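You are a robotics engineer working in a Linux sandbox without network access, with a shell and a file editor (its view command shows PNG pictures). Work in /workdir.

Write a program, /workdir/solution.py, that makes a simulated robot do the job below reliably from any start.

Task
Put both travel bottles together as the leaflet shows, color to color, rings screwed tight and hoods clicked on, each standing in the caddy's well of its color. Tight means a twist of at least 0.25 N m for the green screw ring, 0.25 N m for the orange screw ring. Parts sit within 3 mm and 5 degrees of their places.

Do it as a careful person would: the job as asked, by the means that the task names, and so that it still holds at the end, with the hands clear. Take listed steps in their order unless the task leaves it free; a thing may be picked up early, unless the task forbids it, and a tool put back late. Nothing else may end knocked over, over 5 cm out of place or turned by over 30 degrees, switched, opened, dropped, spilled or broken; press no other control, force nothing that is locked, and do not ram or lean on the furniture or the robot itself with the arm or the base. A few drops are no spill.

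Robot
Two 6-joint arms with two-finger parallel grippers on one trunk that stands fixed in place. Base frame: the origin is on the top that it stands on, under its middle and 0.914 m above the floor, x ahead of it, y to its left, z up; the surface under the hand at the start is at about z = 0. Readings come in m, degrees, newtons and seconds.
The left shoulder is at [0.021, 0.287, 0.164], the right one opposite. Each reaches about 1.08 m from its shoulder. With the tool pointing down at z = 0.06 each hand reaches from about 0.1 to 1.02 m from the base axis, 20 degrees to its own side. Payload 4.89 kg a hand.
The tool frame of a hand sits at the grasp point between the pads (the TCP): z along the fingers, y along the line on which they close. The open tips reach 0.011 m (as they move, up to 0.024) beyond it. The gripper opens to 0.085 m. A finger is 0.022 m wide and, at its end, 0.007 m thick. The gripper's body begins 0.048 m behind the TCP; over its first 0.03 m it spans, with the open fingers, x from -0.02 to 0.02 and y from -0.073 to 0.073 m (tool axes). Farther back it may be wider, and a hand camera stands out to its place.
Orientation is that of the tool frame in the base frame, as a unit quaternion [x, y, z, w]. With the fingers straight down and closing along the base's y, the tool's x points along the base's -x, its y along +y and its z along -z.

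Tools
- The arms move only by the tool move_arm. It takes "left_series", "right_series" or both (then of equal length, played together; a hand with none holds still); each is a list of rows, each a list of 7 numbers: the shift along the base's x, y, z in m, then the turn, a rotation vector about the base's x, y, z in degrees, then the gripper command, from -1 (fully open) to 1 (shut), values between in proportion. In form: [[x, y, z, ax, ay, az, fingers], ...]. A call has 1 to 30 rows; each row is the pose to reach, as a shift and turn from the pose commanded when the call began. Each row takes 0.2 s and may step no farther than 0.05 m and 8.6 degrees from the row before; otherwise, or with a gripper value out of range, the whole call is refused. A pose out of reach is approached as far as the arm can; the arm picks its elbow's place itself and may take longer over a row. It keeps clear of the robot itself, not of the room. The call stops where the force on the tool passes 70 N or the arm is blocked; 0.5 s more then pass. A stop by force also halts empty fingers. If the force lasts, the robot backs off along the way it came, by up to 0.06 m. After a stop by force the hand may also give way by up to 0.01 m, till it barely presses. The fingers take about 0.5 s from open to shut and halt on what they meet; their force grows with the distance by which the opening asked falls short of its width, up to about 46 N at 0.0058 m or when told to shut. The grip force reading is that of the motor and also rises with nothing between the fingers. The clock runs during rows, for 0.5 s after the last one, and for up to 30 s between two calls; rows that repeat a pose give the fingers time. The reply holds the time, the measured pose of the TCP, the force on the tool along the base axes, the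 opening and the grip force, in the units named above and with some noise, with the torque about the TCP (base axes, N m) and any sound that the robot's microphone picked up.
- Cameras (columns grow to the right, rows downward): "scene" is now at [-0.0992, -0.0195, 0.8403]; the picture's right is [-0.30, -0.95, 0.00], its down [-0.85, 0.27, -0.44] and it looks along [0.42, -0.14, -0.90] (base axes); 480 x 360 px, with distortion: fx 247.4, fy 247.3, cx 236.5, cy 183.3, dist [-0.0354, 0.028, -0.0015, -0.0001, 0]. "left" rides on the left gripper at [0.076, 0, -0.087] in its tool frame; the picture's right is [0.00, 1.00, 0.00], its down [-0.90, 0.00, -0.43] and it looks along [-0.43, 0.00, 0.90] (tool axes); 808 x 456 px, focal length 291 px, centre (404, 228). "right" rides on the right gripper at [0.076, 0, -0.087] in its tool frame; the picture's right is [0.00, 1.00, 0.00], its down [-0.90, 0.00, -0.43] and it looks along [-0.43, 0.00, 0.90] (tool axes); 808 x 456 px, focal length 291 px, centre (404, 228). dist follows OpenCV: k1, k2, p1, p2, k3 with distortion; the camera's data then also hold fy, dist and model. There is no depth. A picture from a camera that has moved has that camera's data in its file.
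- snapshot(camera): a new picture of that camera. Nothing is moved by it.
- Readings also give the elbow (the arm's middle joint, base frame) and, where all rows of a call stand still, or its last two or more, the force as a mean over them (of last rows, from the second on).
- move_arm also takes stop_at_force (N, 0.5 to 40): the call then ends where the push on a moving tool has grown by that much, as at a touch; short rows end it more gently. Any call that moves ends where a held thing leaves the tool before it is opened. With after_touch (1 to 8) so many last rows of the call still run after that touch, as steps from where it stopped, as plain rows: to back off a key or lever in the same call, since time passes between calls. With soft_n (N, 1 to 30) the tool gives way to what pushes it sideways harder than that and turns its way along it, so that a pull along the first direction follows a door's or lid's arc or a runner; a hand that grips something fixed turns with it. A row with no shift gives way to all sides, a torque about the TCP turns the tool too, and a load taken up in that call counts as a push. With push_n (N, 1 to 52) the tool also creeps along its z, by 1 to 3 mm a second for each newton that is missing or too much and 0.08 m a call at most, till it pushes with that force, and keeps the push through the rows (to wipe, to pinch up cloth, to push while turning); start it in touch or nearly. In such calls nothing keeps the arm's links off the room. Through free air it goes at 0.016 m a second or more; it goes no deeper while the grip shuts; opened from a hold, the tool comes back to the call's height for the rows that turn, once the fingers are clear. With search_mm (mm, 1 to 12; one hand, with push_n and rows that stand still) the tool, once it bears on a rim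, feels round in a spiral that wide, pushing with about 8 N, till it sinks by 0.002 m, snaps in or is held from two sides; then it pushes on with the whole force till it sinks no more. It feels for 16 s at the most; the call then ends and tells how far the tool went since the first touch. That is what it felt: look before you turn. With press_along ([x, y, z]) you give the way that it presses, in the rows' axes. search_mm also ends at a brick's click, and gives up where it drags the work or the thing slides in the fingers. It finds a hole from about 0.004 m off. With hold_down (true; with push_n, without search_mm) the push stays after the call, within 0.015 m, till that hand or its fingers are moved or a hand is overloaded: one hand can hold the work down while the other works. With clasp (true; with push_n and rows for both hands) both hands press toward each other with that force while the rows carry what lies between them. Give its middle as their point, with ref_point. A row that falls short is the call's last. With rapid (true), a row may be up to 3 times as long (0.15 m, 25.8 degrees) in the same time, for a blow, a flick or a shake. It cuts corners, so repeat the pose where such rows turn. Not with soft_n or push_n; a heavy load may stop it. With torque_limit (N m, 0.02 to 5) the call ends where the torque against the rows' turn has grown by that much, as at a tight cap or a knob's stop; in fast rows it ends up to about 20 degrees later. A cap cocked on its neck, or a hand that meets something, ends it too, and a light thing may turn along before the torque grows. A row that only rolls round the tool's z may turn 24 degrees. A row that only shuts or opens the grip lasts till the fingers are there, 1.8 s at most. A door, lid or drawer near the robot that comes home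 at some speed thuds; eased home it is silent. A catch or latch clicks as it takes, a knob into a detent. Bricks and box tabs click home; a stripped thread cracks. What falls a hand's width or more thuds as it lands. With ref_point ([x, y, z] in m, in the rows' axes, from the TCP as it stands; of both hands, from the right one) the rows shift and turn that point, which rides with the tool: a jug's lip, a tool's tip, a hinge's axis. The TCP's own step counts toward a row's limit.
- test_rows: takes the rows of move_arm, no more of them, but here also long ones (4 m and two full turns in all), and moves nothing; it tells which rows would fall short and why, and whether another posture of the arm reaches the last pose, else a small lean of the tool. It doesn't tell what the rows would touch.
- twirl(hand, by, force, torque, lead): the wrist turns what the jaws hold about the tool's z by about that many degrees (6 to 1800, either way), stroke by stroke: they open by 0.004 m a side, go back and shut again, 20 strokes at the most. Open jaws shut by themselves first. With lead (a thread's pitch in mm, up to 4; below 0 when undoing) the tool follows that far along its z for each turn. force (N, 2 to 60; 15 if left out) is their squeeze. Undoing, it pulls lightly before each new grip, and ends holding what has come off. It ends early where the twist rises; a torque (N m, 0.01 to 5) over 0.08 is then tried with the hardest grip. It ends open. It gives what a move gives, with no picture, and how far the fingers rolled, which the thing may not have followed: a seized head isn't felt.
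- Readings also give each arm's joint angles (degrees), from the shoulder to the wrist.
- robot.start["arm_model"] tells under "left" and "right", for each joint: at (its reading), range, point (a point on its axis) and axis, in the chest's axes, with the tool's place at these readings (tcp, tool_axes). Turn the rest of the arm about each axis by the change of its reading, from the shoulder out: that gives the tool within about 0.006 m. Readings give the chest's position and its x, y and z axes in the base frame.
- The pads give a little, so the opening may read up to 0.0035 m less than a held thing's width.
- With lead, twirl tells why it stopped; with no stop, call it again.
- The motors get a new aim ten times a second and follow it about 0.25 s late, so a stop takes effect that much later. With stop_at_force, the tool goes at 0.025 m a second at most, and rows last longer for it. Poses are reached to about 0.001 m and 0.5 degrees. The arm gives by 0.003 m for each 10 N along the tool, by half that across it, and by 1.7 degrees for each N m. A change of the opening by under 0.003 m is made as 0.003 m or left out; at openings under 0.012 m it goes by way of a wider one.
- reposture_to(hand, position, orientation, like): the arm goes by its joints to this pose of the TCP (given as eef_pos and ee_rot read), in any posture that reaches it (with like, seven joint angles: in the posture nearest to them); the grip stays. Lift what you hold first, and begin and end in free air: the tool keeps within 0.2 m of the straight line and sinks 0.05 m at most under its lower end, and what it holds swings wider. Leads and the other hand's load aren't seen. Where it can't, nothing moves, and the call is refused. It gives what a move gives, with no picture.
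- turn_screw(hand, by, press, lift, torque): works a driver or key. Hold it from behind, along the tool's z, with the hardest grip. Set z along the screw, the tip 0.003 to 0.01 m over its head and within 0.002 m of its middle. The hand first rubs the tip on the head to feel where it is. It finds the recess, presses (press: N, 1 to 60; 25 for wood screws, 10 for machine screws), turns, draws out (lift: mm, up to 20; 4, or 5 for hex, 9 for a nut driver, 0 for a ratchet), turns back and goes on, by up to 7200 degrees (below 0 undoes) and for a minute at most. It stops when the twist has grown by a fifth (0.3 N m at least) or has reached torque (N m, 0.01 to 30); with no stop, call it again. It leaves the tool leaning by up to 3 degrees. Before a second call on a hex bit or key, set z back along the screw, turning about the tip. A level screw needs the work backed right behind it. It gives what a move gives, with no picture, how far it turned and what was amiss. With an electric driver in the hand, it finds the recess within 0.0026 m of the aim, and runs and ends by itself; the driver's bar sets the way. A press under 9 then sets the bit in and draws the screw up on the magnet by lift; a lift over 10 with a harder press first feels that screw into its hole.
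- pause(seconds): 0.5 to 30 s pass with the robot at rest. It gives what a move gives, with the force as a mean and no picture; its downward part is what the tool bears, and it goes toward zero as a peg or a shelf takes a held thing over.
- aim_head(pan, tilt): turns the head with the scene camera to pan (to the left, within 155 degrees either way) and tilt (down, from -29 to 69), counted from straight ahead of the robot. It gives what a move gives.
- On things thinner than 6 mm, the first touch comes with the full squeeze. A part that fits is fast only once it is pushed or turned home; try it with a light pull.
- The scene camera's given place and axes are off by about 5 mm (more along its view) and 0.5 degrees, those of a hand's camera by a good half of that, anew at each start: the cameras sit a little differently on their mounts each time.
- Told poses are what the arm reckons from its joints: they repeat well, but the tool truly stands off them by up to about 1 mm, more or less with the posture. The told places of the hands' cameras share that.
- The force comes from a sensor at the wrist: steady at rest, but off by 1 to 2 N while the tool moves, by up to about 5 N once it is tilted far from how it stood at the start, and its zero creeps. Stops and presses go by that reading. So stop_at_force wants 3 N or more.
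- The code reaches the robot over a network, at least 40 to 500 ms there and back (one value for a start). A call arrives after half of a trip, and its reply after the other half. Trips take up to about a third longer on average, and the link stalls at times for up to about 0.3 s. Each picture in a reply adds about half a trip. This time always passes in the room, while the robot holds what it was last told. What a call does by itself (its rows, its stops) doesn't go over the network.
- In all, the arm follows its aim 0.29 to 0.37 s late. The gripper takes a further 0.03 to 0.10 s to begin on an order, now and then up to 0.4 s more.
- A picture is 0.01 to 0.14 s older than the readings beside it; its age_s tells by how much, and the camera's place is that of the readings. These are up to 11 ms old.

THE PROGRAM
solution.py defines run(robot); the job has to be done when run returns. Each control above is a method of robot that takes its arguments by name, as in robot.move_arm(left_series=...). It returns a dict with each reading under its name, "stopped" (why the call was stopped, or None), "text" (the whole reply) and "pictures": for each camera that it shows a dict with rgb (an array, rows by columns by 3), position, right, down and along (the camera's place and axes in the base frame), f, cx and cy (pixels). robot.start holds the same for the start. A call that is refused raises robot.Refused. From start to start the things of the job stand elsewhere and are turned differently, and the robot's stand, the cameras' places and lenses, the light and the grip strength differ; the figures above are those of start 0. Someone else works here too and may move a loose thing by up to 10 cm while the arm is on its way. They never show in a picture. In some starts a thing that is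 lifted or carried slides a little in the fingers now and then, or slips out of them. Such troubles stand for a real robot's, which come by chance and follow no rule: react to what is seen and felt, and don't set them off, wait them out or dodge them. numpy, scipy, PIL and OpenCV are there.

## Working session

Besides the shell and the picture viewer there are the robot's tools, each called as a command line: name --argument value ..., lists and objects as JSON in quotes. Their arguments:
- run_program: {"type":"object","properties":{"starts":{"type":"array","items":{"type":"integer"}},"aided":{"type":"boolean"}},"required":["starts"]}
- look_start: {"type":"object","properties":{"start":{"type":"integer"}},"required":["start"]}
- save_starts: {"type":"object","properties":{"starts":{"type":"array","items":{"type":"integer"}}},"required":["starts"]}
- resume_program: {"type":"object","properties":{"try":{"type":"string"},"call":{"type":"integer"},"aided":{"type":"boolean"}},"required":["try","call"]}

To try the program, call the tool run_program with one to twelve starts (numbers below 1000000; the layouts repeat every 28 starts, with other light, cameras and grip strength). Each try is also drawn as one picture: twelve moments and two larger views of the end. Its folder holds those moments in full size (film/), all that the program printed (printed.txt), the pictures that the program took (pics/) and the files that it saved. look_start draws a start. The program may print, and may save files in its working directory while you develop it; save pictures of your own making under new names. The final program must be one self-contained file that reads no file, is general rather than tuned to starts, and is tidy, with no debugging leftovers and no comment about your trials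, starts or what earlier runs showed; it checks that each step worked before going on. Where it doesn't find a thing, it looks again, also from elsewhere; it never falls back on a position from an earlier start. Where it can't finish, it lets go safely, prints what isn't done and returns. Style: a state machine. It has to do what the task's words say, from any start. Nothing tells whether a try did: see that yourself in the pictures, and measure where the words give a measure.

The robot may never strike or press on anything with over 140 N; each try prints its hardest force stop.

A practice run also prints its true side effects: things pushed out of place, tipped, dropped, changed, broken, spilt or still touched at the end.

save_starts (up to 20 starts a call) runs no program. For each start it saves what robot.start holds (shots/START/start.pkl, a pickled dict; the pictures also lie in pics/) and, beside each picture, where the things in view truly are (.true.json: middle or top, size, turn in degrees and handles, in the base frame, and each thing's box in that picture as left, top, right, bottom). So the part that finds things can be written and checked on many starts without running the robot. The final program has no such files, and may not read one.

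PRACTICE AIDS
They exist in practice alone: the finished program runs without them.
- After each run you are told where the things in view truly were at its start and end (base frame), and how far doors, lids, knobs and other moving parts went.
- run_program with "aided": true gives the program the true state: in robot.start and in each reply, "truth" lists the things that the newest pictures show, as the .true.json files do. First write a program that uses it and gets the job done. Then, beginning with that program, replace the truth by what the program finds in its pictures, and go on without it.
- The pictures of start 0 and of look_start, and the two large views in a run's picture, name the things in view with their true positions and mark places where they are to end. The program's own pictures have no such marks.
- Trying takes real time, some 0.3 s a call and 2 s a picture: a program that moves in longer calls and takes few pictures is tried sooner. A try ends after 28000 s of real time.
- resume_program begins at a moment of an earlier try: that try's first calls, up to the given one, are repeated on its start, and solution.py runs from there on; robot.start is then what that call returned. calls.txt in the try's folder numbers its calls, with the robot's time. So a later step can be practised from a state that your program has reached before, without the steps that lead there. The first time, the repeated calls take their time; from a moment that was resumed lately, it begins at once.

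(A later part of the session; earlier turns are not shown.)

```bash
cd /workdir && cat dev/src/40_plan.py dev/src/45_grasp.py
```

```text
# ---------------------------------------------------------------- clear ways

ROOMY = 0.025           # the gap to obstacles that is kept wherever there is room for it
SHUNNED = 15            # degrees round a posture at which an arm came to grief
# Added to the map's distances: the lower links keep out of the mapped area by themselves,
# and the outer ones keep further off because the map may miss thin corners.
MAP_SLACK = np.select([links("foot", "shoulder", "upper"), links("hand")], [1.0, 0.0], -0.015)


def joint_line(a, b):
    return np.linspace(a, b, int(np.abs(b - a).max() / 1.5) + 2)


def shortened(stops, link):
    """A way with its corners cut wherever there is a link."""
    points = np.vstack([joint_line(a, b)[:-1:8] for a, b in zip(stops, stops[1:])] + [stops[-1]])
    kept = [0]
    while kept[-1] < len(points) - 1:
        kept.append(next(k for k in range(len(points) - 1, kept[-1], -1)
                         if k == kept[-1] + 1 or link(points[kept[-1]], points[k])))
    return list(points[kept])


def load_balls(shape, in_hand):
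    """Balls (x, y, z, radius) in the tool frame that fill a held part."""
    radii, heights = np.array(shape.balls).T / 1000
    return np.column_stack([transform(in_hand, heights[:, None] * UP), radii])


class Planner:
    """Finds clear ways for one arm while the other stands still."""

    def __init__(self, body, scene):
        self.body, self.scene = body, scene
        self.random = np.random.default_rng(0)
        self.shunned = []       # pairs of a hand and a posture, or its first joint alone
        self.daring = 0         # from 0 to 3: how tight a fit the hand may feel its way into

    def start_afresh(self):
        self.shunned, self.daring = [], 0

    def dead_end(self, complaint):
        """Eases the rules for the next plan, and returns the trouble to raise."""
        self.shunned, self.daring = [], min(self.daring + 1, 3)
        return Trouble(complaint)

    def allowed(self, hand, joints):
        near = [np.abs(joints[:, :len(posture)] - posture).max(1) < SHUNNED
                for side, posture in self.shunned if side == hand]
        return ~np.any(near, axis=0)

    def gaps(self, hand, joints, openings, other_arm, load=None, beside=(), leeway=0.0):
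        """Per posture, the room to spare from the robot and the counter, and the gap to all else."""
        spare, gaps = [robot_gap(hand, joints, other_arm)], []
        for opening in openings:
            centres, radii = arm_balls(hand, joints, opening)
            heights = centres[..., 2] - radii - np.where(radii > 0.006, 0.008, 0.0035)
            spare.append(10 * heights[:, ~links("foot")].min(1))
            room = self.scene.gaps(centres, radii, MAP_SLACK + leeway, beside, links("hand"))
            # The shoulder only swings on the spot, so half the gap will do for it.
            gaps.append(np.where(links("shoulder"), 2 * room - 0.005, room)[:, ~links("foot")].min(1))
        if load is not None:
            points, own = carried(forward(hand, joints), load[:, :3]), ~links("hand", "wrist3")
            robot = np.vstack([TRUNK, other_arm])
            gaps += [self.scene.gaps(points, load[:, 3], leeway, beside, True).min(1),
                     ball_gaps(points, load[:, 3], robot[:, :3], robot[:, 3]).min(1),
                     ball_gaps(points, load[:, 3], centres[:, own], radii[own]).min(1)]
        return np.min(spare, axis=0), np.min(gaps, axis=0)

    def route(self, hand, start, goal, opening, other_arm, load=None):
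        """The postures at the corners of a clear way from start to goal, or None."""
        ends = np.array([start, goal])
        end_spare, end_gap = self.gaps(hand, ends, [opening], other_arm, load)
        if not (end_spare[1] > -0.003 and end_gap[1] > 0):
            return None
        end_poses = forward(hand, ends)

        def clear(joints):
            spare, gap = self.gaps(hand, joints, [opening], other_arm, load)
            poses = forward(hand, joints)
            away = np.linalg.norm(poses[:, None, :3, 3] - end_poses[:, :3, 3], axis=2)
            roomy = gap >= np.minimum((end_gap + 0.25 * away).min(1), ROOMY) - 0.003
            safe = spare >= np.minimum((end_spare + 0.05 * away).min(1), 0.008) - 0.002
            level = (poses[:, 2, 3] > min(end_poses[:, 2, 3].min(), 0.16) - 0.02) & (poses[:, 2, 3] < 0.56)
            return roomy & safe & level & (self.allowed(hand, joints) | (away.min(1) < 0.05))

        def link(a, b):
            return clear(joint_line(a, b)).all()

        return self.over_the_top(hand, ends, link) or self.roundabout(ends, clear, link)

    @staticmethod
    def over_the_top(hand, ends, link):
        """The direct way, or the lowest one that rises, crosses and comes down."""
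        poses = forward(hand, ends)
        for height in (0, *np.arange(poses[:, 2, 3].min() + 0.03, 0.5, 0.04)):
            rise = np.maximum(height - poses[:, 2, 3], 0)
            raised = inverse(hand, shifted(poses, rise[:, None] * UP))
            stops = [ends[0], *raised[rise > 0], ends[1]]
            if not np.isnan(stops).any() and all(link(a, b) for a, b in zip(stops, stops[1:])):
                return stops
        return None

    def roundabout(self, ends, clear, link):
        """Grows a random tree from each end until they meet."""
        trees = [[[end]] for end in ends]
        low = np.maximum(ends.min(0) - 45, JOINT_MIN)
        high = np.minimum(ends.max(0) + 45, JOINT_MAX)
        for turn in range(500):
            target = self.random.uniform(low, high)
            tips = []
            for side in (turn % 2, 1 - turn % 2):
                branch = min(trees[side], key=lambda way: np.abs(way[-1] - target).sum())
                line = joint_line(branch[-1], target)
                free = clear(line)
                reached = len(line) if free.all() else int(np.argmin(free))
                if reached < 4 and not free.all():
                    break
                target = line[reached - 1]
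                trees[side].append(branch + [target])
                tips.append(target)
            if len(tips) == 2 and np.allclose(*tips):
                stops = trees[1][-1] + trees[0][-1][-2::-1]
                return shortened(shortened(stops, link)[::-1], link)
        return None

    def travel(self, hand, goal):
        """Takes an arm, with what it holds, to a posture; tells whether there was a way."""
        body, scene = self.body, self.scene
        if np.abs(body.joints(hand) - goal).max() < 1:
            return True
        load = load_balls(scene.held.shape, scene.in_hand) if scene.holder == hand else None
        opening = max(body.width(hand), body.asked[hand])
        stops = self.route(hand, body.joints(hand), goal, opening, body.balls(OTHER[hand]), load)
        for a, b in zip(stops or [], (stops or [])[1:]):
            try:
                if not body.follow(hand, forward(hand, joint_line(a, b))[1:], 0.045 if load is None else 0.035):
                    raise Trouble(f"the {hand} arm was stopped on its way: {body.reading['stopped']}")
            except Trouble:
                if load is None or body.gripping(hand):
                    way = (b - a)[:1] if "upper arm" in (body.reading["stopped"] or "") else b - a
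                    ahead = body.joints(hand)[:len(way)] + way * SHUNNED / max(np.abs(way).max(), 1e-3)
                    self.shunned.append((hand, ahead))
                raise
        return stops is not None


# ---------------------------------------------------------------- grasps

@dataclass(frozen=True)
class Grip:
    low: float              # how near the finger tips come to the part's lower end
    width: float            # what the opening reads on the part
    squeeze: float          # opening asked for in the grip
    wide: float             # opening on the way in
    deep: float             # how far the tips pass the axis when they come from the side
    flipped: bool = False   # for a part that lies foot up


GRIPS = {BOTTLE: Grip(0.0550, 0.0545, 0.0500, 0.080, 0.011),
         VENT: Grip(0.0635, 0.0125, 0.0080, 0.036, 0.008),
         TEAT: Grip(0.0055, 0.0275, 0.0270, 0.060, 0.003),
         RING: Grip(0.0064, 0.0495, 0.0460, 0.078, 0.011),
         HOOD: Grip(0.0080, 0.0550, 0.0520, 0.082, 0.011)}
FLIPPED_GRIPS = {BOTTLE: Grip(0.040, 0.0545, 0.050, 0.080, 0.011, True),
                 VENT: Grip(0.034, 0.0065, 0.002, 0.030, 0.003, True),
                 RING: Grip(0.005, 0.0550, 0.051, 0.080, 0.011, True),
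                 HOOD: Grip(0.030, 0.0550, 0.052, 0.082, 0.011, True)}
HOVER = 0.08
PAD_HALF = 0.011
LOOSE_ON_RING = 0.066
LEANS = (-90, -75, -15, 0, 15, 30, 45, 60, 75, 90)
BLIND_LEANS = (-60, -45, -30)   # here the camera looks straight down a part's axis
HEADINGS = np.array([spun(degrees) for degrees in range(0, 360, 10)])
PARK = np.array([-18.0, 10, 72, 44, 102, -14])
PARK_PANS = (-18, -50, -85, 20, 55)
FREE_SPOTS = np.mgrid[0.26:0.5:0.03, -0.39:0.4:0.03, 0.04:0.05].reshape(3, -1).T


def grasp_pose(shape, grip, lean):
    """The tool's pose in the frame of a part that it holds at a lean from the part's axis."""
    side = np.sign(lean) or 1
    pose = tool_pose((0, 0, 0), 0, lean)
    corner = transform(pose, np.array([side * PAD_HALF, 0, finger_reach(grip.width)]))
    across = side * np.interp(abs(lean), [0, 45, 90], [-PAD_HALF, 0, grip.deep])
    pose = shifted(pose, np.array([across, 0, grip.low]) - corner)
    return make_pose(UP * shape.height, (np.pi, 0, 0)) @ pose if grip.flipped else pose


def all_round(pose, centre):
    """A pose, turned to every heading about the upright through a point."""
    return shifted(HEADINGS @ shifted(pose, -centre), centre)


def parked(pan):
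    return np.r_[pan, PARK[1:]]


@dataclass
class Dock:
    """A pose of the tool at a thing, and the straight way out of there."""
    pose: np.ndarray
    way_out: np.ndarray
    hover: np.ndarray       # the joint angles at the end of that way
    cost: float


@dataclass
class Transfer:
    thing: Thing
    grip: Grip
    hand: str
    park: np.ndarray        # where the other arm waits
    pick: Dock
    spots: list             # the pose in which the thing is to be set down, unless it goes on a stack
    cost: float
    tries: int              # at seating the thing, before it is set down for a new grasp


class GraspPlanner(Planner):
    """Chooses arms, grasps and headings that keep clear of everything."""

    def docks(self, hand, poses, ways_out, openings, other_arm, beside, load=None):
        """Those of the tool's poses that can be reached and left, the roomiest first.

        A load may touch its neighbours at first, but has to gain room on the way out.
        """
        ways_out = np.broadcast_to(ways_out, (len(poses), 3))
        left, least, last = np.arange(len(poses)), np.ones(len(poses)), None
        for share in (0, 0.25, 0.5, 0.75, 1):
            joints = inverse(hand, shifted(poses[left], share * ways_out[left]))
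            good = np.abs(joints - (joints if last is None else last)).max(1) < 25
            left, joints = left[good], joints[good]
            if not len(left):
                return []
            shrunk = load - [0, 0, 0, 0.035 * (1 - share)] if share and load is not None else None
            leeway = 0.006 * self.daring * (1 - share)
            spare, gap = self.gaps(hand, joints, openings, other_arm, shrunk, beside, leeway)
            least[left] = np.min([least[left], gap, np.where(spare > 0, spare + 0.012, 0)], axis=0)
            good = (least[left] > 0.003) & (self.allowed(hand, joints) | (share < 1))
            left, last = left[good], joints[good]
        costs = 6 * (1 - np.minimum(least[left] / ROOMY, 1)) ** 2
        docks = [Dock(poses[k], ways_out[k], hover, cost) for k, hover, cost in zip(left, last, costs)]
        return sorted(docks, key=lambda dock: dock.cost)

    def pick_docks(self, hand, thing, grip, grasp, other_arm):
        poses = thing.pose @ HEADINGS @ grasp
        level = np.abs(poses[:, 2, 1]) < max(0.1 + 0.14 * self.daring, 1.2 - thing.tilt / 40)
        poses = poses[level & (poses[:, 2, 2] < 0)]
        stack = self.scene.under(thing)
        load = load_balls(thing.shape, np.linalg.inv(grasp))
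        ways_out = [HOVER * UP] if stack else [HOVER * UP, -HOVER * poses[:, :3, 2]]
        return [dock for way_out in ways_out for dock in
                self.docks(hand, poses, way_out, (grip.wide, grip.width), other_arm, [thing, *stack], load)]

    def put_docks(self, hand, thing, grip, in_hand, target, other_arm, stack):
        poses = target @ HEADINGS @ np.linalg.inv(in_hand)
        poses = all_round(poses[poses[:, 2, 2].argmin()], transform(target, UP * thing.shape.height / 2))
        return self.docks(hand, poses, HOVER * UP, (grip.wide, grip.width), other_arm, [thing, *stack],
                          load_balls(thing.shape, in_hand))

    def waiting_arms(self, pans):
        """For each working hand, the postures in which the other arm can wait, with its balls."""
        for hand, pan in itertools.product(HANDS, pans):
            swing = joint_line(parked(self.body.joints(OTHER[hand])[0]), parked(pan))
            gaps = self.gaps(OTHER[hand], swing, [OPEN], standing_arm(hand, PARK))[1]
            if gaps[-1] > 0.015 and gaps.min() > min(gaps[0], 0) - 0.003:
                yield hand, parked(pan), standing_arm(OTHER[hand], parked(pan))

    def transfers(self, thing, grip, target, stack, pans):
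        """Ways of taking a thing to a target pose, on a stack or on the counter."""
        leans = LEANS if stack and not self.daring else LEANS + BLIND_LEANS
        if self.daring > 1:
            grip = replace(grip, wide=(grip.wide + grip.width) / 2)
        for (hand, park, other_arm), lean in itertools.product(self.waiting_arms(pans), leans):
            grasp = grasp_pose(thing.shape, grip, lean)
            picks = self.pick_docks(hand, thing, grip, grasp, other_arm)
            puts = picks and self.put_docks(hand, thing, grip, np.linalg.inv(grasp), target, other_arm, stack)
            for pick in picks if puts else []:
                tilt = degrees_between(-pick.pose[:3, 2], UP)
                cost = (pick.cost + min(put.cost + np.abs(put.hover - pick.hover).sum() / 400 for put in puts)
                        + (abs(lean) / 40) ** 1.5 + (lean < 0) + 2 * (lean in BLIND_LEANS)
                        + (tilt / 40) ** 1.5 + 5 * abs(pick.pose[2, 1])
                        + np.abs(pick.hover - PARK).sum() / 600 + 0.5 * (park[0] != PARK[0]))
                yield Transfer(thing, grip, hand, park, pick, [] if stack else [target], cost, 2 if stack else 0)

    def best_transfer(self, things, grip, target, stack=()):
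        """The best way of taking one of the things to the target, or None."""
        options = []
        for pans in (PARK_PANS[:1], PARK_PANS[1:]):
            options += [option for thing in things for option in self.transfers(thing, grip, target, stack, pans)]
            if any(option.cost < 3 for option in options):
                break
        for option in sorted(options, key=lambda option: option.cost)[:8]:
            other_arm = standing_arm(OTHER[option.hand], option.park)
            if self.route(option.hand, PARK, option.pick.hover, option.grip.wide, other_arm):
                return option
        return None

    def reachable(self, thing, target, stack):
        """Whether some grasp would have room at the target."""
        grip = GRIPS[thing.shape]
        return any(self.put_docks(hand, thing, grip, np.linalg.inv(grasp_pose(thing.shape, grip, lean)),
                                  target, other_arm, stack)
                   for (hand, _, other_arm), lean in itertools.product(self.waiting_arms(PARK_PANS), LEANS))

    def free_places(self, thing):
        """Poses in which a thing can be set down with room all round, the most useful first."""
        room = self.scene.gaps(FREE_SPOTS, 0.0, beside=[thing], skip=True)
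        merit = np.minimum(room, 0.15) - 0.05 * np.linalg.norm(FREE_SPOTS - thing.centre, axis=1)
        spots = []
        for spot in FREE_SPOTS[np.argsort(-merit)]:
            if len(spots) < 3 and all(np.linalg.norm(spot - other) > 0.15 for other in spots):
                spots.append(spot)
        return [resting(thing.shape, spot, tilt) for tilt in thing.shape.releases for spot in spots]

    def best_detour(self, thing):
        """The best way of taking a thing to where it is easier to grasp, or None."""
        targets = [target for target in self.free_places(thing)
                   if degrees_between(target[:3, 2], UP) < thing.tilt - 20
                   or np.linalg.norm(target[:3, 3] - thing.pose[:3, 3]) > 0.12]
        for target, grips in itertools.product(targets, (GRIPS, FLIPPED_GRIPS)):
            if thing.shape in grips and (transfer := self.best_transfer([thing], grips[thing.shape], target)):
                return transfer
        return None

    def best_strokes(self, ring, stack):
        """The hand, the other's park, the first dock and the sweep for the longest clockwise strokes."""
        poses = all_round(upright(ring.centre, RING.seat) @ grasp_pose(RING, GRIPS[RING], 0), ring.centre)
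        options = []
        for hand, park, other_arm in self.waiting_arms(PARK_PANS):
            docks = self.docks(hand, poses, HOVER * UP, [LOOSE_ON_RING], other_arm, stack)
            docks.sort(key=lambda dock: dock.hover[5] * MIRROR[hand][1])
            for first, last in itertools.combinations(range(len(docks)), 2):
                sweep = abs(docks[last].hover[5] - docks[first].hover[5])
                if sweep < 10 * (last - first) + 5 and sweep < 176:
                    cost = (max(dock.cost for dock in docks[first:last + 1]) + 200 / sweep + 0.5 * (park[0] != PARK[0])
                            + np.abs(self.body.joints(hand) - docks[first].hover).sum() / 900)
                    options.append((cost, hand, park, docks[first], sweep))
        return self.cheapest(options, f"no hand has room to turn the {ring}")

    def best_press(self, hood, stack):
        """The hand, the other's park and the dock for pressing on a hood's top."""
        poses = all_round(tool_pose((*hood.centre[:2], HOOD.seat + HOOD.height + finger_reach(0)), 0), hood.centre)
        options = [(dock.cost + 0.5 * (park[0] != PARK[0]) + np.abs(self.body.joints(hand) - dock.hover).sum() / 300,
                    hand, park, dock) for hand, park, other_arm in self.waiting_arms(PARK_PANS)
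                   for dock in self.docks(hand, poses, 0.04 * UP, [OPEN], other_arm, stack)]
        return self.cheapest(options, f"no hand has room to press the {hood}")

    def cheapest(self, options, complaint):
        if not options:
            raise self.dead_end(complaint)
        return min(options, key=lambda option: option[0])[1:]
```

```bash
cd /workdir && cat dev/src/50_job.py
```

```text
# ---------------------------------------------------------------- the job

# Survey views of the right hand: the camera's place, its heading and how far it looks ahead.
NEAR_VIEWS = (((0.46, -0.46, 0.50), 0, -15), ((0.60, -0.15, 0.48), 0, -5), ((0.29, 0.02, 0.47), 20, -10),
              ((0.33, -0.22, 0.45), 90, 0), ((0.18, -0.15, 0.45), 0, 30), ((0.36, -0.30, 0.45), -70, 5))
FAR_VIEWS = (((0.48, -0.66, 0.49), 0, -15), ((0.30, -0.64, 0.46), 70, 20),
             ((0.74, -0.36, 0.46), 145, 25), ((0.75, -0.07, 0.46), 175, 15))
TOUCH = 6.0             # N
TIGHT = 0.40            # N m, well over the 0.25 that is asked for
THREAD = 540            # degrees by which a ring turns until it is tight
SCREWED_DOWN = 0.098    # height of a tight ring's foot
PATIENCE = 10           # setbacks in a row
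MOST_STATES = 400


def view_posture(hand, place, heading, ahead):
    pose = tool_pose((0, 0, 0), heading * MIRROR[hand][1], ahead + np.degrees(np.arcsin(CAMERA_MOUNT[0, 2])))
    return inverse(hand, shifted(pose, place * MIRROR[hand] - (pose @ CAMERA_MOUNT)[:3, 3]))[0]


class Job:
    """The state machine. Each state is a method that returns the next state."""

    def __init__(self, robot):
        self.body = Body(robot)
        self.scene = Scene(self.body)
        self.planner = GraspPlanner(self.body, self.scene)
        self.surveyed = False
        self.inspected = False
        self.fastened = set()
        self.turned = Counter()     # degrees by which each ring has been screwed on
        self.stack = None           # the stack that is being worked on
        self.transfer = None        # the part that is being moved, and how
        self.hand = HANDS[0]        # the working hand,
        self.dock = None            # where it is headed,
        self.way_back = None        # and where it is in free air again
        self.setbacks = 0           # since the last step that worked

    def run(self, state):
        try:
            for _ in range(MOST_STATES):
                try:
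                    state = state()
                except Trouble as trouble:
                    print(f"Setback: {trouble}.")
                    self.setbacks += 1
                    state = self.recover
                if state is None or self.setbacks > PATIENCE:
                    break
        finally:
            self.finish()

    def progress(self):
        self.setbacks, self.dock = 0, None
        self.planner.start_afresh()
        return self.choose

    # ------------------------------------------------------------ small moves

    def go(self, hand, posture):
        if not self.planner.travel(hand, posture):
            raise Trouble(f"there is no clear way for the {hand} arm")

    def take_turn(self, hand, park=PARK):
        """Gives a hand the room by parking the other."""
        if not self.planner.travel(OTHER[hand], park):
            self.go(hand, PARK)
            self.go(OTHER[hand], park)
        self.hand = hand

    def view(self, hand, views, pictures):
        """Adds pictures from high above; after a setback they are taken from other places."""
        parks = [park for side, park, _ in self.planner.waiting_arms(PARK_PANS) if side == hand]
        self.take_turn(hand, *parks[:1])
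        if hand != self.scene.holder:
            self.body.asked[hand] = OPEN
        for place, heading, ahead in views:
            x, y, turn = min(self.setbacks, 3) * self.planner.random.uniform(-1, 1, 3) * [0.02, 0.02, 10]
            if self.planner.travel(hand, view_posture(hand, np.add(place, (x, y, 0)), heading + turn, ahead)):
                pictures.append(self.scene.picture(hand))
        if not pictures:
            raise Trouble(f"the {hand} hand cannot get a view of the counter")

    def creep(self, goal, step=0.005):
        """Moves the working hand slowly; tells whether it met nothing."""
        return self.body.slide(self.hand, goal, step=step, stop_at_force=TOUCH)

    def back_out(self):
        if self.way_back is not None and not self.body.slide(self.hand, self.way_back, step=0.015):
            raise Trouble(f"the {self.hand} hand was stopped on its way out: {self.body.reading['stopped']}")
        self.way_back = None

    def let_go(self):
        grip = self.transfer.grip
        self.scene.release()
        self.body.grip(self.hand, min(grip.width + 0.016, grip.wide))
        self.back_out()

    def check_place(self, thing):
        """Looks where a loose thing lies; tells how far that is from where it was thought to be."""
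        before = thing.centre
        if not self.scene.refit(thing, [self.scene.picture(self.hand)], thing.shape.seen):
            thing.pose = None
            raise Trouble(f"the {thing} is not where it was")
        return np.linalg.norm(thing.centre - before)

    def check_hold(self, picture):
        """Makes sure that the part is still between the fingers, and measures whether it has slid."""
        if not self.body.gripping(self.hand):
            raise Trouble(f"the {self.scene.held} has slipped out")
        self.scene.refit_held(picture)

    def check_stack(self, picture):
        """Measures where the stack's axis is; a hand that leans far has to go by the last look at it."""
        score = self.scene.align(self.stack, [picture], with_top=True)
        if score is not None and score <= WELL.seen and self.setbacks < 3:
            self.stack[0].pose = None
            raise Trouble(f"the {self.stack[0]} is not where it was")
        return self.stack[0].centre

    # ------------------------------------------------------------ states: looking

    def survey(self):
        """Calibrates the cameras, finds the things and maps the counter."""
        body, scene = self.body, self.scene
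        pictures = [scene.picture(hand) for hand in HANDS]
        for hand in HANDS:
            body.slide(hand, shifted(body.pose(hand), UP * (0.38 - body.pose(hand)[2, 3])))
        for hand in HANDS:
            if self.planner.travel(hand, parked(body.joints(hand)[0])):
                pictures.append(scene.picture(hand))
        for hand in sorted(HANDS, key=lambda hand: -body.joints(hand)[0]):
            self.go(hand, PARK)
        for hand in HANDS:
            self.view(hand, NEAR_VIEWS, pictures)
        scene.calibrate(pictures)
        # The far views swing the shoulders round, so what stands beside them has to be known first.
        scene.locate(pictures, thorough=True)
        for hand in reversed(HANDS):
            self.view(hand, FAR_VIEWS, pictures)
        scene.locate(pictures, thorough=True)
        scene.chart(pictures)
        self.surveyed = True
        return self.progress()

    def glance(self):
        """Looks for a missing bottle from where the hand is, for the shoulders could not swing over it."""
        body, scene, hand = self.body, self.scene, self.hand
        bottles = [thing for thing in scene.missing() if thing.shape is BOTTLE]
        if bottles:
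            pictures = [scene.picture(hand)]
            above = inverse(hand, shifted(body.pose(hand), 0.15 * UP))[0]
            if not np.isnan(above).any() and self.planner.travel(hand, above):
                pictures.append(scene.picture(hand))
            for bottle in bottles:
                score, pose = search(bottle, pictures, scene.known())
                bottle.pose = pose if score > FOUND and pose[2, 2] > 0.99 else None
        return self.search

    def search(self):
        """Looks over the counter again, from more and more places while doubts are left."""
        scene, stuck = self.scene, self.setbacks % 3 == 2 and not self.scene.held
        first, pictures = OTHER.get(scene.holder, self.hand), []
        rounds = zip((first, OTHER[first], OTHER[first], first), 2 * [NEAR_VIEWS] + 2 * [FAR_VIEWS])
        for count, (hand, views) in enumerate(rounds):
            self.view(hand, views, pictures)
            scene.locate(pictures, thorough=count > 0)
            if not scene.missing() and not stuck:
                return self.choose
        if scene.missing():
            raise Trouble("I cannot find the " + " or the ".join(map(str, scene.missing())))
        scene.chart(pictures)
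        return self.choose

    def choose(self):
        """Settles the leaflet's next step."""
        scene, planner = self.scene, self.planner
        if scene.missing():
            return self.search
        if scene.held:
            return self.carry
        for self.stack in scene.stacks.values():
            top = self.stack[-1]
            if top.shape in (RING, HOOD) and top not in self.fastened:
                return self.screw if top.shape is RING else self.press
        done = min(len(stack) for stack in scene.stacks.values()) - 1
        if done == len(LEAFLET):
            return self.inspect
        shape, awkward = LEAFLET[done], []
        for self.stack in scene.stacks.values():
            parts = [part for part in scene.loose() if part.shape is shape and due(part, self.stack)]
            target = upright(self.stack[0].centre, shape.seat)
            self.transfer = planner.best_transfer(parts, GRIPS[shape], target, self.stack)
            if self.transfer:
                return self.approach
            awkward += [part for part in parts if planner.reachable(part, target, self.stack)]
        neighbours = [other for part in awkward for other in scene.loose()
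                      if other is not part and part.distance(other.centre) < 0.07]
        for part in awkward + neighbours:
            self.transfer = planner.best_detour(part)
            if self.transfer:
                return self.approach
        raise planner.dead_end(f"I find no clear grasp for a {shape.name}")

    # ------------------------------------------------------------ states: moving a part

    def approach(self):
        """Brings the open hand over the part, and looks whether that is still there."""
        transfer, thing = self.transfer, self.transfer.thing
        self.take_turn(transfer.hand, transfer.park)
        self.body.asked[self.hand], self.dock = transfer.grip.wide, transfer.pick
        self.go(self.hand, self.dock.hover)
        relative = np.linalg.inv(thing.pose) @ self.dock.pose
        if self.check_place(thing) > 0.005 and self.setbacks < 6:
            self.setbacks += 1
            return self.choose
        self.dock.pose = thing.pose @ relative
        return self.grasp

    def grasp(self):
        """Goes down round the part, centres on it, grips it and lifts it."""
        body, scene, hand, dock = self.body, self.scene, self.hand, self.dock
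        thing, grip = self.transfer.thing, self.transfer.grip
        self.way_back = shifted(dock.pose, dock.way_out)
        body.slide(hand, self.way_back)
        if not self.creep(dock.pose):
            raise Trouble(f"the hand met something on its way to the {thing}")
        relative = np.linalg.inv(thing.pose) @ dock.pose
        self.check_place(thing)
        self.creep(thing.pose @ relative)
        width = body.grip(hand, grip.squeeze)
        if abs(width - grip.width) > 0.004 or not body.gripping(hand):
            body.grip(hand, grip.wide)
            raise Trouble(f"the fingers did not get a good grip on the {thing}")
        scene.take(thing, hand)
        self.dock, body.clicks = None, 0
        self.back_out()
        self.check_hold(scene.picture(hand))
        return self.carry

    def carry(self):
        """Takes the part over its stack or, failing that, over a free spot of the counter."""
        body, scene, planner, transfer = self.body, self.scene, self.planner, self.transfer
        hand, thing = scene.holder, scene.held
        self.take_turn(hand, transfer.park)
        options = [(self.set_down, target, ()) for target in transfer.spots + planner.free_places(thing)]
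        if transfer.tries and due(thing, self.stack):
            options.insert(0, (self.seat, upright(self.stack[0].centre, thing.shape.seat), self.stack))
        for state, target, stack in options:
            docks = planner.put_docks(hand, thing, transfer.grip, scene.in_hand, target, body.balls(OTHER[hand]), stack)
            docks.sort(key=lambda dock: dock.cost + np.abs(dock.hover - body.joints(hand)).sum() / 300)
            for dock in docks[:4]:
                if planner.travel(hand, dock.hover):
                    self.dock = dock
                    return state
        raise planner.dead_end(f"there is no clear way to carry the {thing}")

    def seat(self):
        """Lines the part up over the stack, lowers it into its place and lets go."""
        body, scene, hand, thing = self.body, self.scene, self.hand, self.scene.held
        picture = scene.picture(hand)
        self.check_hold(picture)
        target = upright(self.check_stack(picture), thing.shape.seat)
        target[:3, :3] = Rotation.align_vectors([UP], [thing.pose[:3, 2]])[0].as_matrix() @ thing.pose[:3, :3]
        goal = target @ np.linalg.inv(scene.in_hand)
        self.way_back = shifted(goal, HOVER * UP)
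        body.slide(hand, self.way_back)
        self.creep(shifted(goal, 0.006 * UP))
        if body.pose(hand)[2, 3] < goal[2, 3] + 0.011:
            self.creep(goal, step=0.002)
        short = body.pose(hand)[2, 3] - goal[2, 3]
        if short > 0.0035:
            self.transfer.tries -= 1
            raise Trouble(f"the {thing} stopped {1000 * short:.0f} mm short of its place")
        self.let_go()
        return self.verify

    def verify(self):
        """Looks whether the part sits in its place."""
        thing, picture = self.transfer.thing, self.scene.picture(self.hand)
        thing.pose = upright(self.stack[0].centre, thing.shape.seat)
        self.scene.align(self.stack, [picture], with_top=True)
        if not self.scene.sits(thing, self.stack[-1], [picture], thing.shape.seen):
            thing.pose = None
            raise Trouble(f"the {thing} does not sit in its place")
        self.stack.append(thing)
        return self.progress()

    def set_down(self):
        """Lowers the part until it touches, and lets go."""
        body, scene, hand = self.body, self.scene, self.hand
        outline = transform(body.pose(hand) @ scene.in_hand, circles(sum(scene.held.shape.body, [])))
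        self.way_back = body.aim[hand]
        self.creep(shifted(self.way_back, -outline[..., 2].min() * UP), step=0.003)
        self.let_go()
        self.dock = self.transfer.thing.pose = None
        self.setbacks += 1
        return self.search

    # ------------------------------------------------------------ states: fastening

    def screw(self):
        """Turns the ring down stroke by stroke until it is tight."""
        body, scene, ring = self.body, self.scene, self.stack[-1]
        hand, park, self.dock, sweep = self.planner.best_strokes(ring, self.stack)
        self.take_turn(hand, park)
        body.asked[hand] = LOOSE_ON_RING
        self.go(hand, self.dock.hover)
        grasp = self.dock.pose.copy()
        grasp[:2, 3] = self.check_stack(scene.picture(hand))[:2]
        self.way_back = shifted(grasp, HOVER * UP)
        body.slide(hand, self.way_back)
        for _ in range(int(2 * THREAD / sweep) + 1):
            start = shifted(grasp, -0.005 * np.clip(self.turned[ring] / THREAD, 0, 1) * UP)
            if not self.creep(start):
                raise Trouble(f"the hand met something on its way to the {ring}")
            if abs(body.grip(hand, 0.04) - GRIPS[RING].width) > 0.005:
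                raise Trouble(f"the fingers did not get a good grip on the {ring}")
            angle, tight = self.stroke(ring, sweep)
            if tight and self.turned[ring] < 0.7 * THREAD and self.setbacks < 3:
                self.stroke(ring, -angle)
                raise Trouble(f"the {ring} jammed before it was down")
            body.grip(hand, LOOSE_ON_RING)
            if tight:
                break
            level = shifted(start, UP * (body.aim[hand][2, 3] - start[2, 3]))
            body.follow(hand, [level @ spun(part) for part in np.linspace(angle, 0, 40)])
        else:
            raise Trouble(f"the {ring} does not tighten")
        self.back_out()
        ring.pose = upright(ring.centre, SCREWED_DOWN)
        self.fastened.add(ring)
        self.check_stack(scene.picture(hand))
        return self.progress()

    def stroke(self, ring, sweep):
        """One clockwise turn of the wrist: how far it went, and whether the twist stopped it.

        The hand presses down meanwhile, so that the bottle does not turn along.
        """
        body, hand = self.body, self.hand
        first = body.joints(hand)[5]
        rows = [(0, 0, 0, 0, 0, -angle) for angle in np.r_[0, 0, np.linspace(0, sweep, int(abs(sweep) / 6.7) + 2)]]
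        push = 32 if self.turned[ring] < 1.3 * THREAD else 50
        body.send(hand, rows, push_n=push, torque_limit=TIGHT if sweep > 0 else 2 * TIGHT)
        angle, reason = np.sign(sweep) * abs(body.joints(hand)[5] - first), body.reading["stopped"]
        self.turned[ring] += angle
        self.way_back = shifted(body.pose(hand), HOVER * UP)
        self.ease()
        if reason and "torque" not in reason:
            raise Trouble(f"the turn was stopped: {reason}")
        return angle, bool(reason)

    def ease(self):
        """Takes the push off the working hand."""
        for _ in range(3):
            push = self.body.force(self.hand)[2]
            if push < 4:
                break
            self.body.send(self.hand, [(0, 0, 0.00042 * push, 0, 0, 0)] * 2)

    def press(self):
        """Presses the hood home with the shut fingers, harder and harder until it clicks."""
        body, scene, hood = self.body, self.scene, self.stack[-1]
        hand, park, self.dock = self.planner.best_press(hood, self.stack)
        self.take_turn(hand, park)
        self.go(hand, self.dock.hover)
        goal = self.dock.pose.copy()
        goal[:2, 3] = self.check_stack(scene.picture(hand))[:2]
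        body.grip(hand, 0.0)
        self.way_back = shifted(goal, self.dock.way_out)
        body.slide(hand, shifted(goal, 0.02 * UP))
        touched = not self.creep(shifted(goal, -0.005 * UP), step=0.003)
        for force in (15, 28, 40, 52):
            if touched and not body.clicks:
                body.send(hand, np.zeros((10, 6)), push_n=force)
                self.ease()
        self.back_out()
        body.grip(hand, OPEN)
        if not body.clicks:
            if self.setbacks or not touched:
                self.stack.pop()
            raise Trouble(f"the {hood} does not click")
        body.clicks = 0
        self.fastened.add(hood)
        self.check_stack(scene.picture(hand))
        return self.progress()

    # ------------------------------------------------------------ states: endings

    def recover(self):
        """Gets the working hand clear, and looks round again unless it still holds its part."""
        body, scene, hand = self.body, self.scene, self.hand
        if self.dock:
            self.planner.shunned.append((hand, self.dock.hover))
        if scene.held and not body.gripping(scene.holder):
            scene.release().pose = None
        with suppress(Trouble):
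            if hand != scene.holder and body.gripping(hand):
                body.grip(hand, min(body.width(hand) + 0.016, OPEN))
            self.back_out()
        self.dock = self.way_back = None
        if not self.surveyed:
            return self.survey
        return self.choose if scene.held else self.glance

    def inspect(self):
        """Takes a last look at both bottles."""
        pictures = []
        self.view(self.hand, NEAR_VIEWS, pictures)
        for colour, stack in self.scene.stacks.items():
            if ((self.scene.align(stack, pictures, with_top=True) or 0) < FOUND
                    or not self.scene.sits(stack[-1], stack[-2], pictures, SURE)):
                raise Trouble(f"I cannot see the {colour} bottle whole in its well")
        self.inspected = True

    def finish(self):
        """Sets down whatever is still held, parks the hands and tells how far the job got."""
        self.recover()
        if self.scene.held:
            self.hand, self.transfer.tries = self.scene.holder, 0
            with suppress(Trouble):
                self.carry()
            with suppress(Trouble):
                self.set_down()
        for hand in (self.hand, OTHER[self.hand]):
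            with suppress(Trouble):
                self.go(hand, PARK)
        if self.inspected:
            print("Both bottles are put together and stand in their wells.")
            return
        for colour, (_, *parts) in self.scene.stacks.items():
            steps = [f"fasten the {part.shape.name}" for part in parts[LEAFLET.index(RING):] if part not in self.fastened]
            steps += [f"put in the {shape.name}" for shape in LEAFLET[len(parts):]]
            print(f"Not done for the {colour} bottle: {', '.join(steps) or 'the last check'}.")


def run(robot):
    job = Job(robot)
    job.run(job.survey)
```

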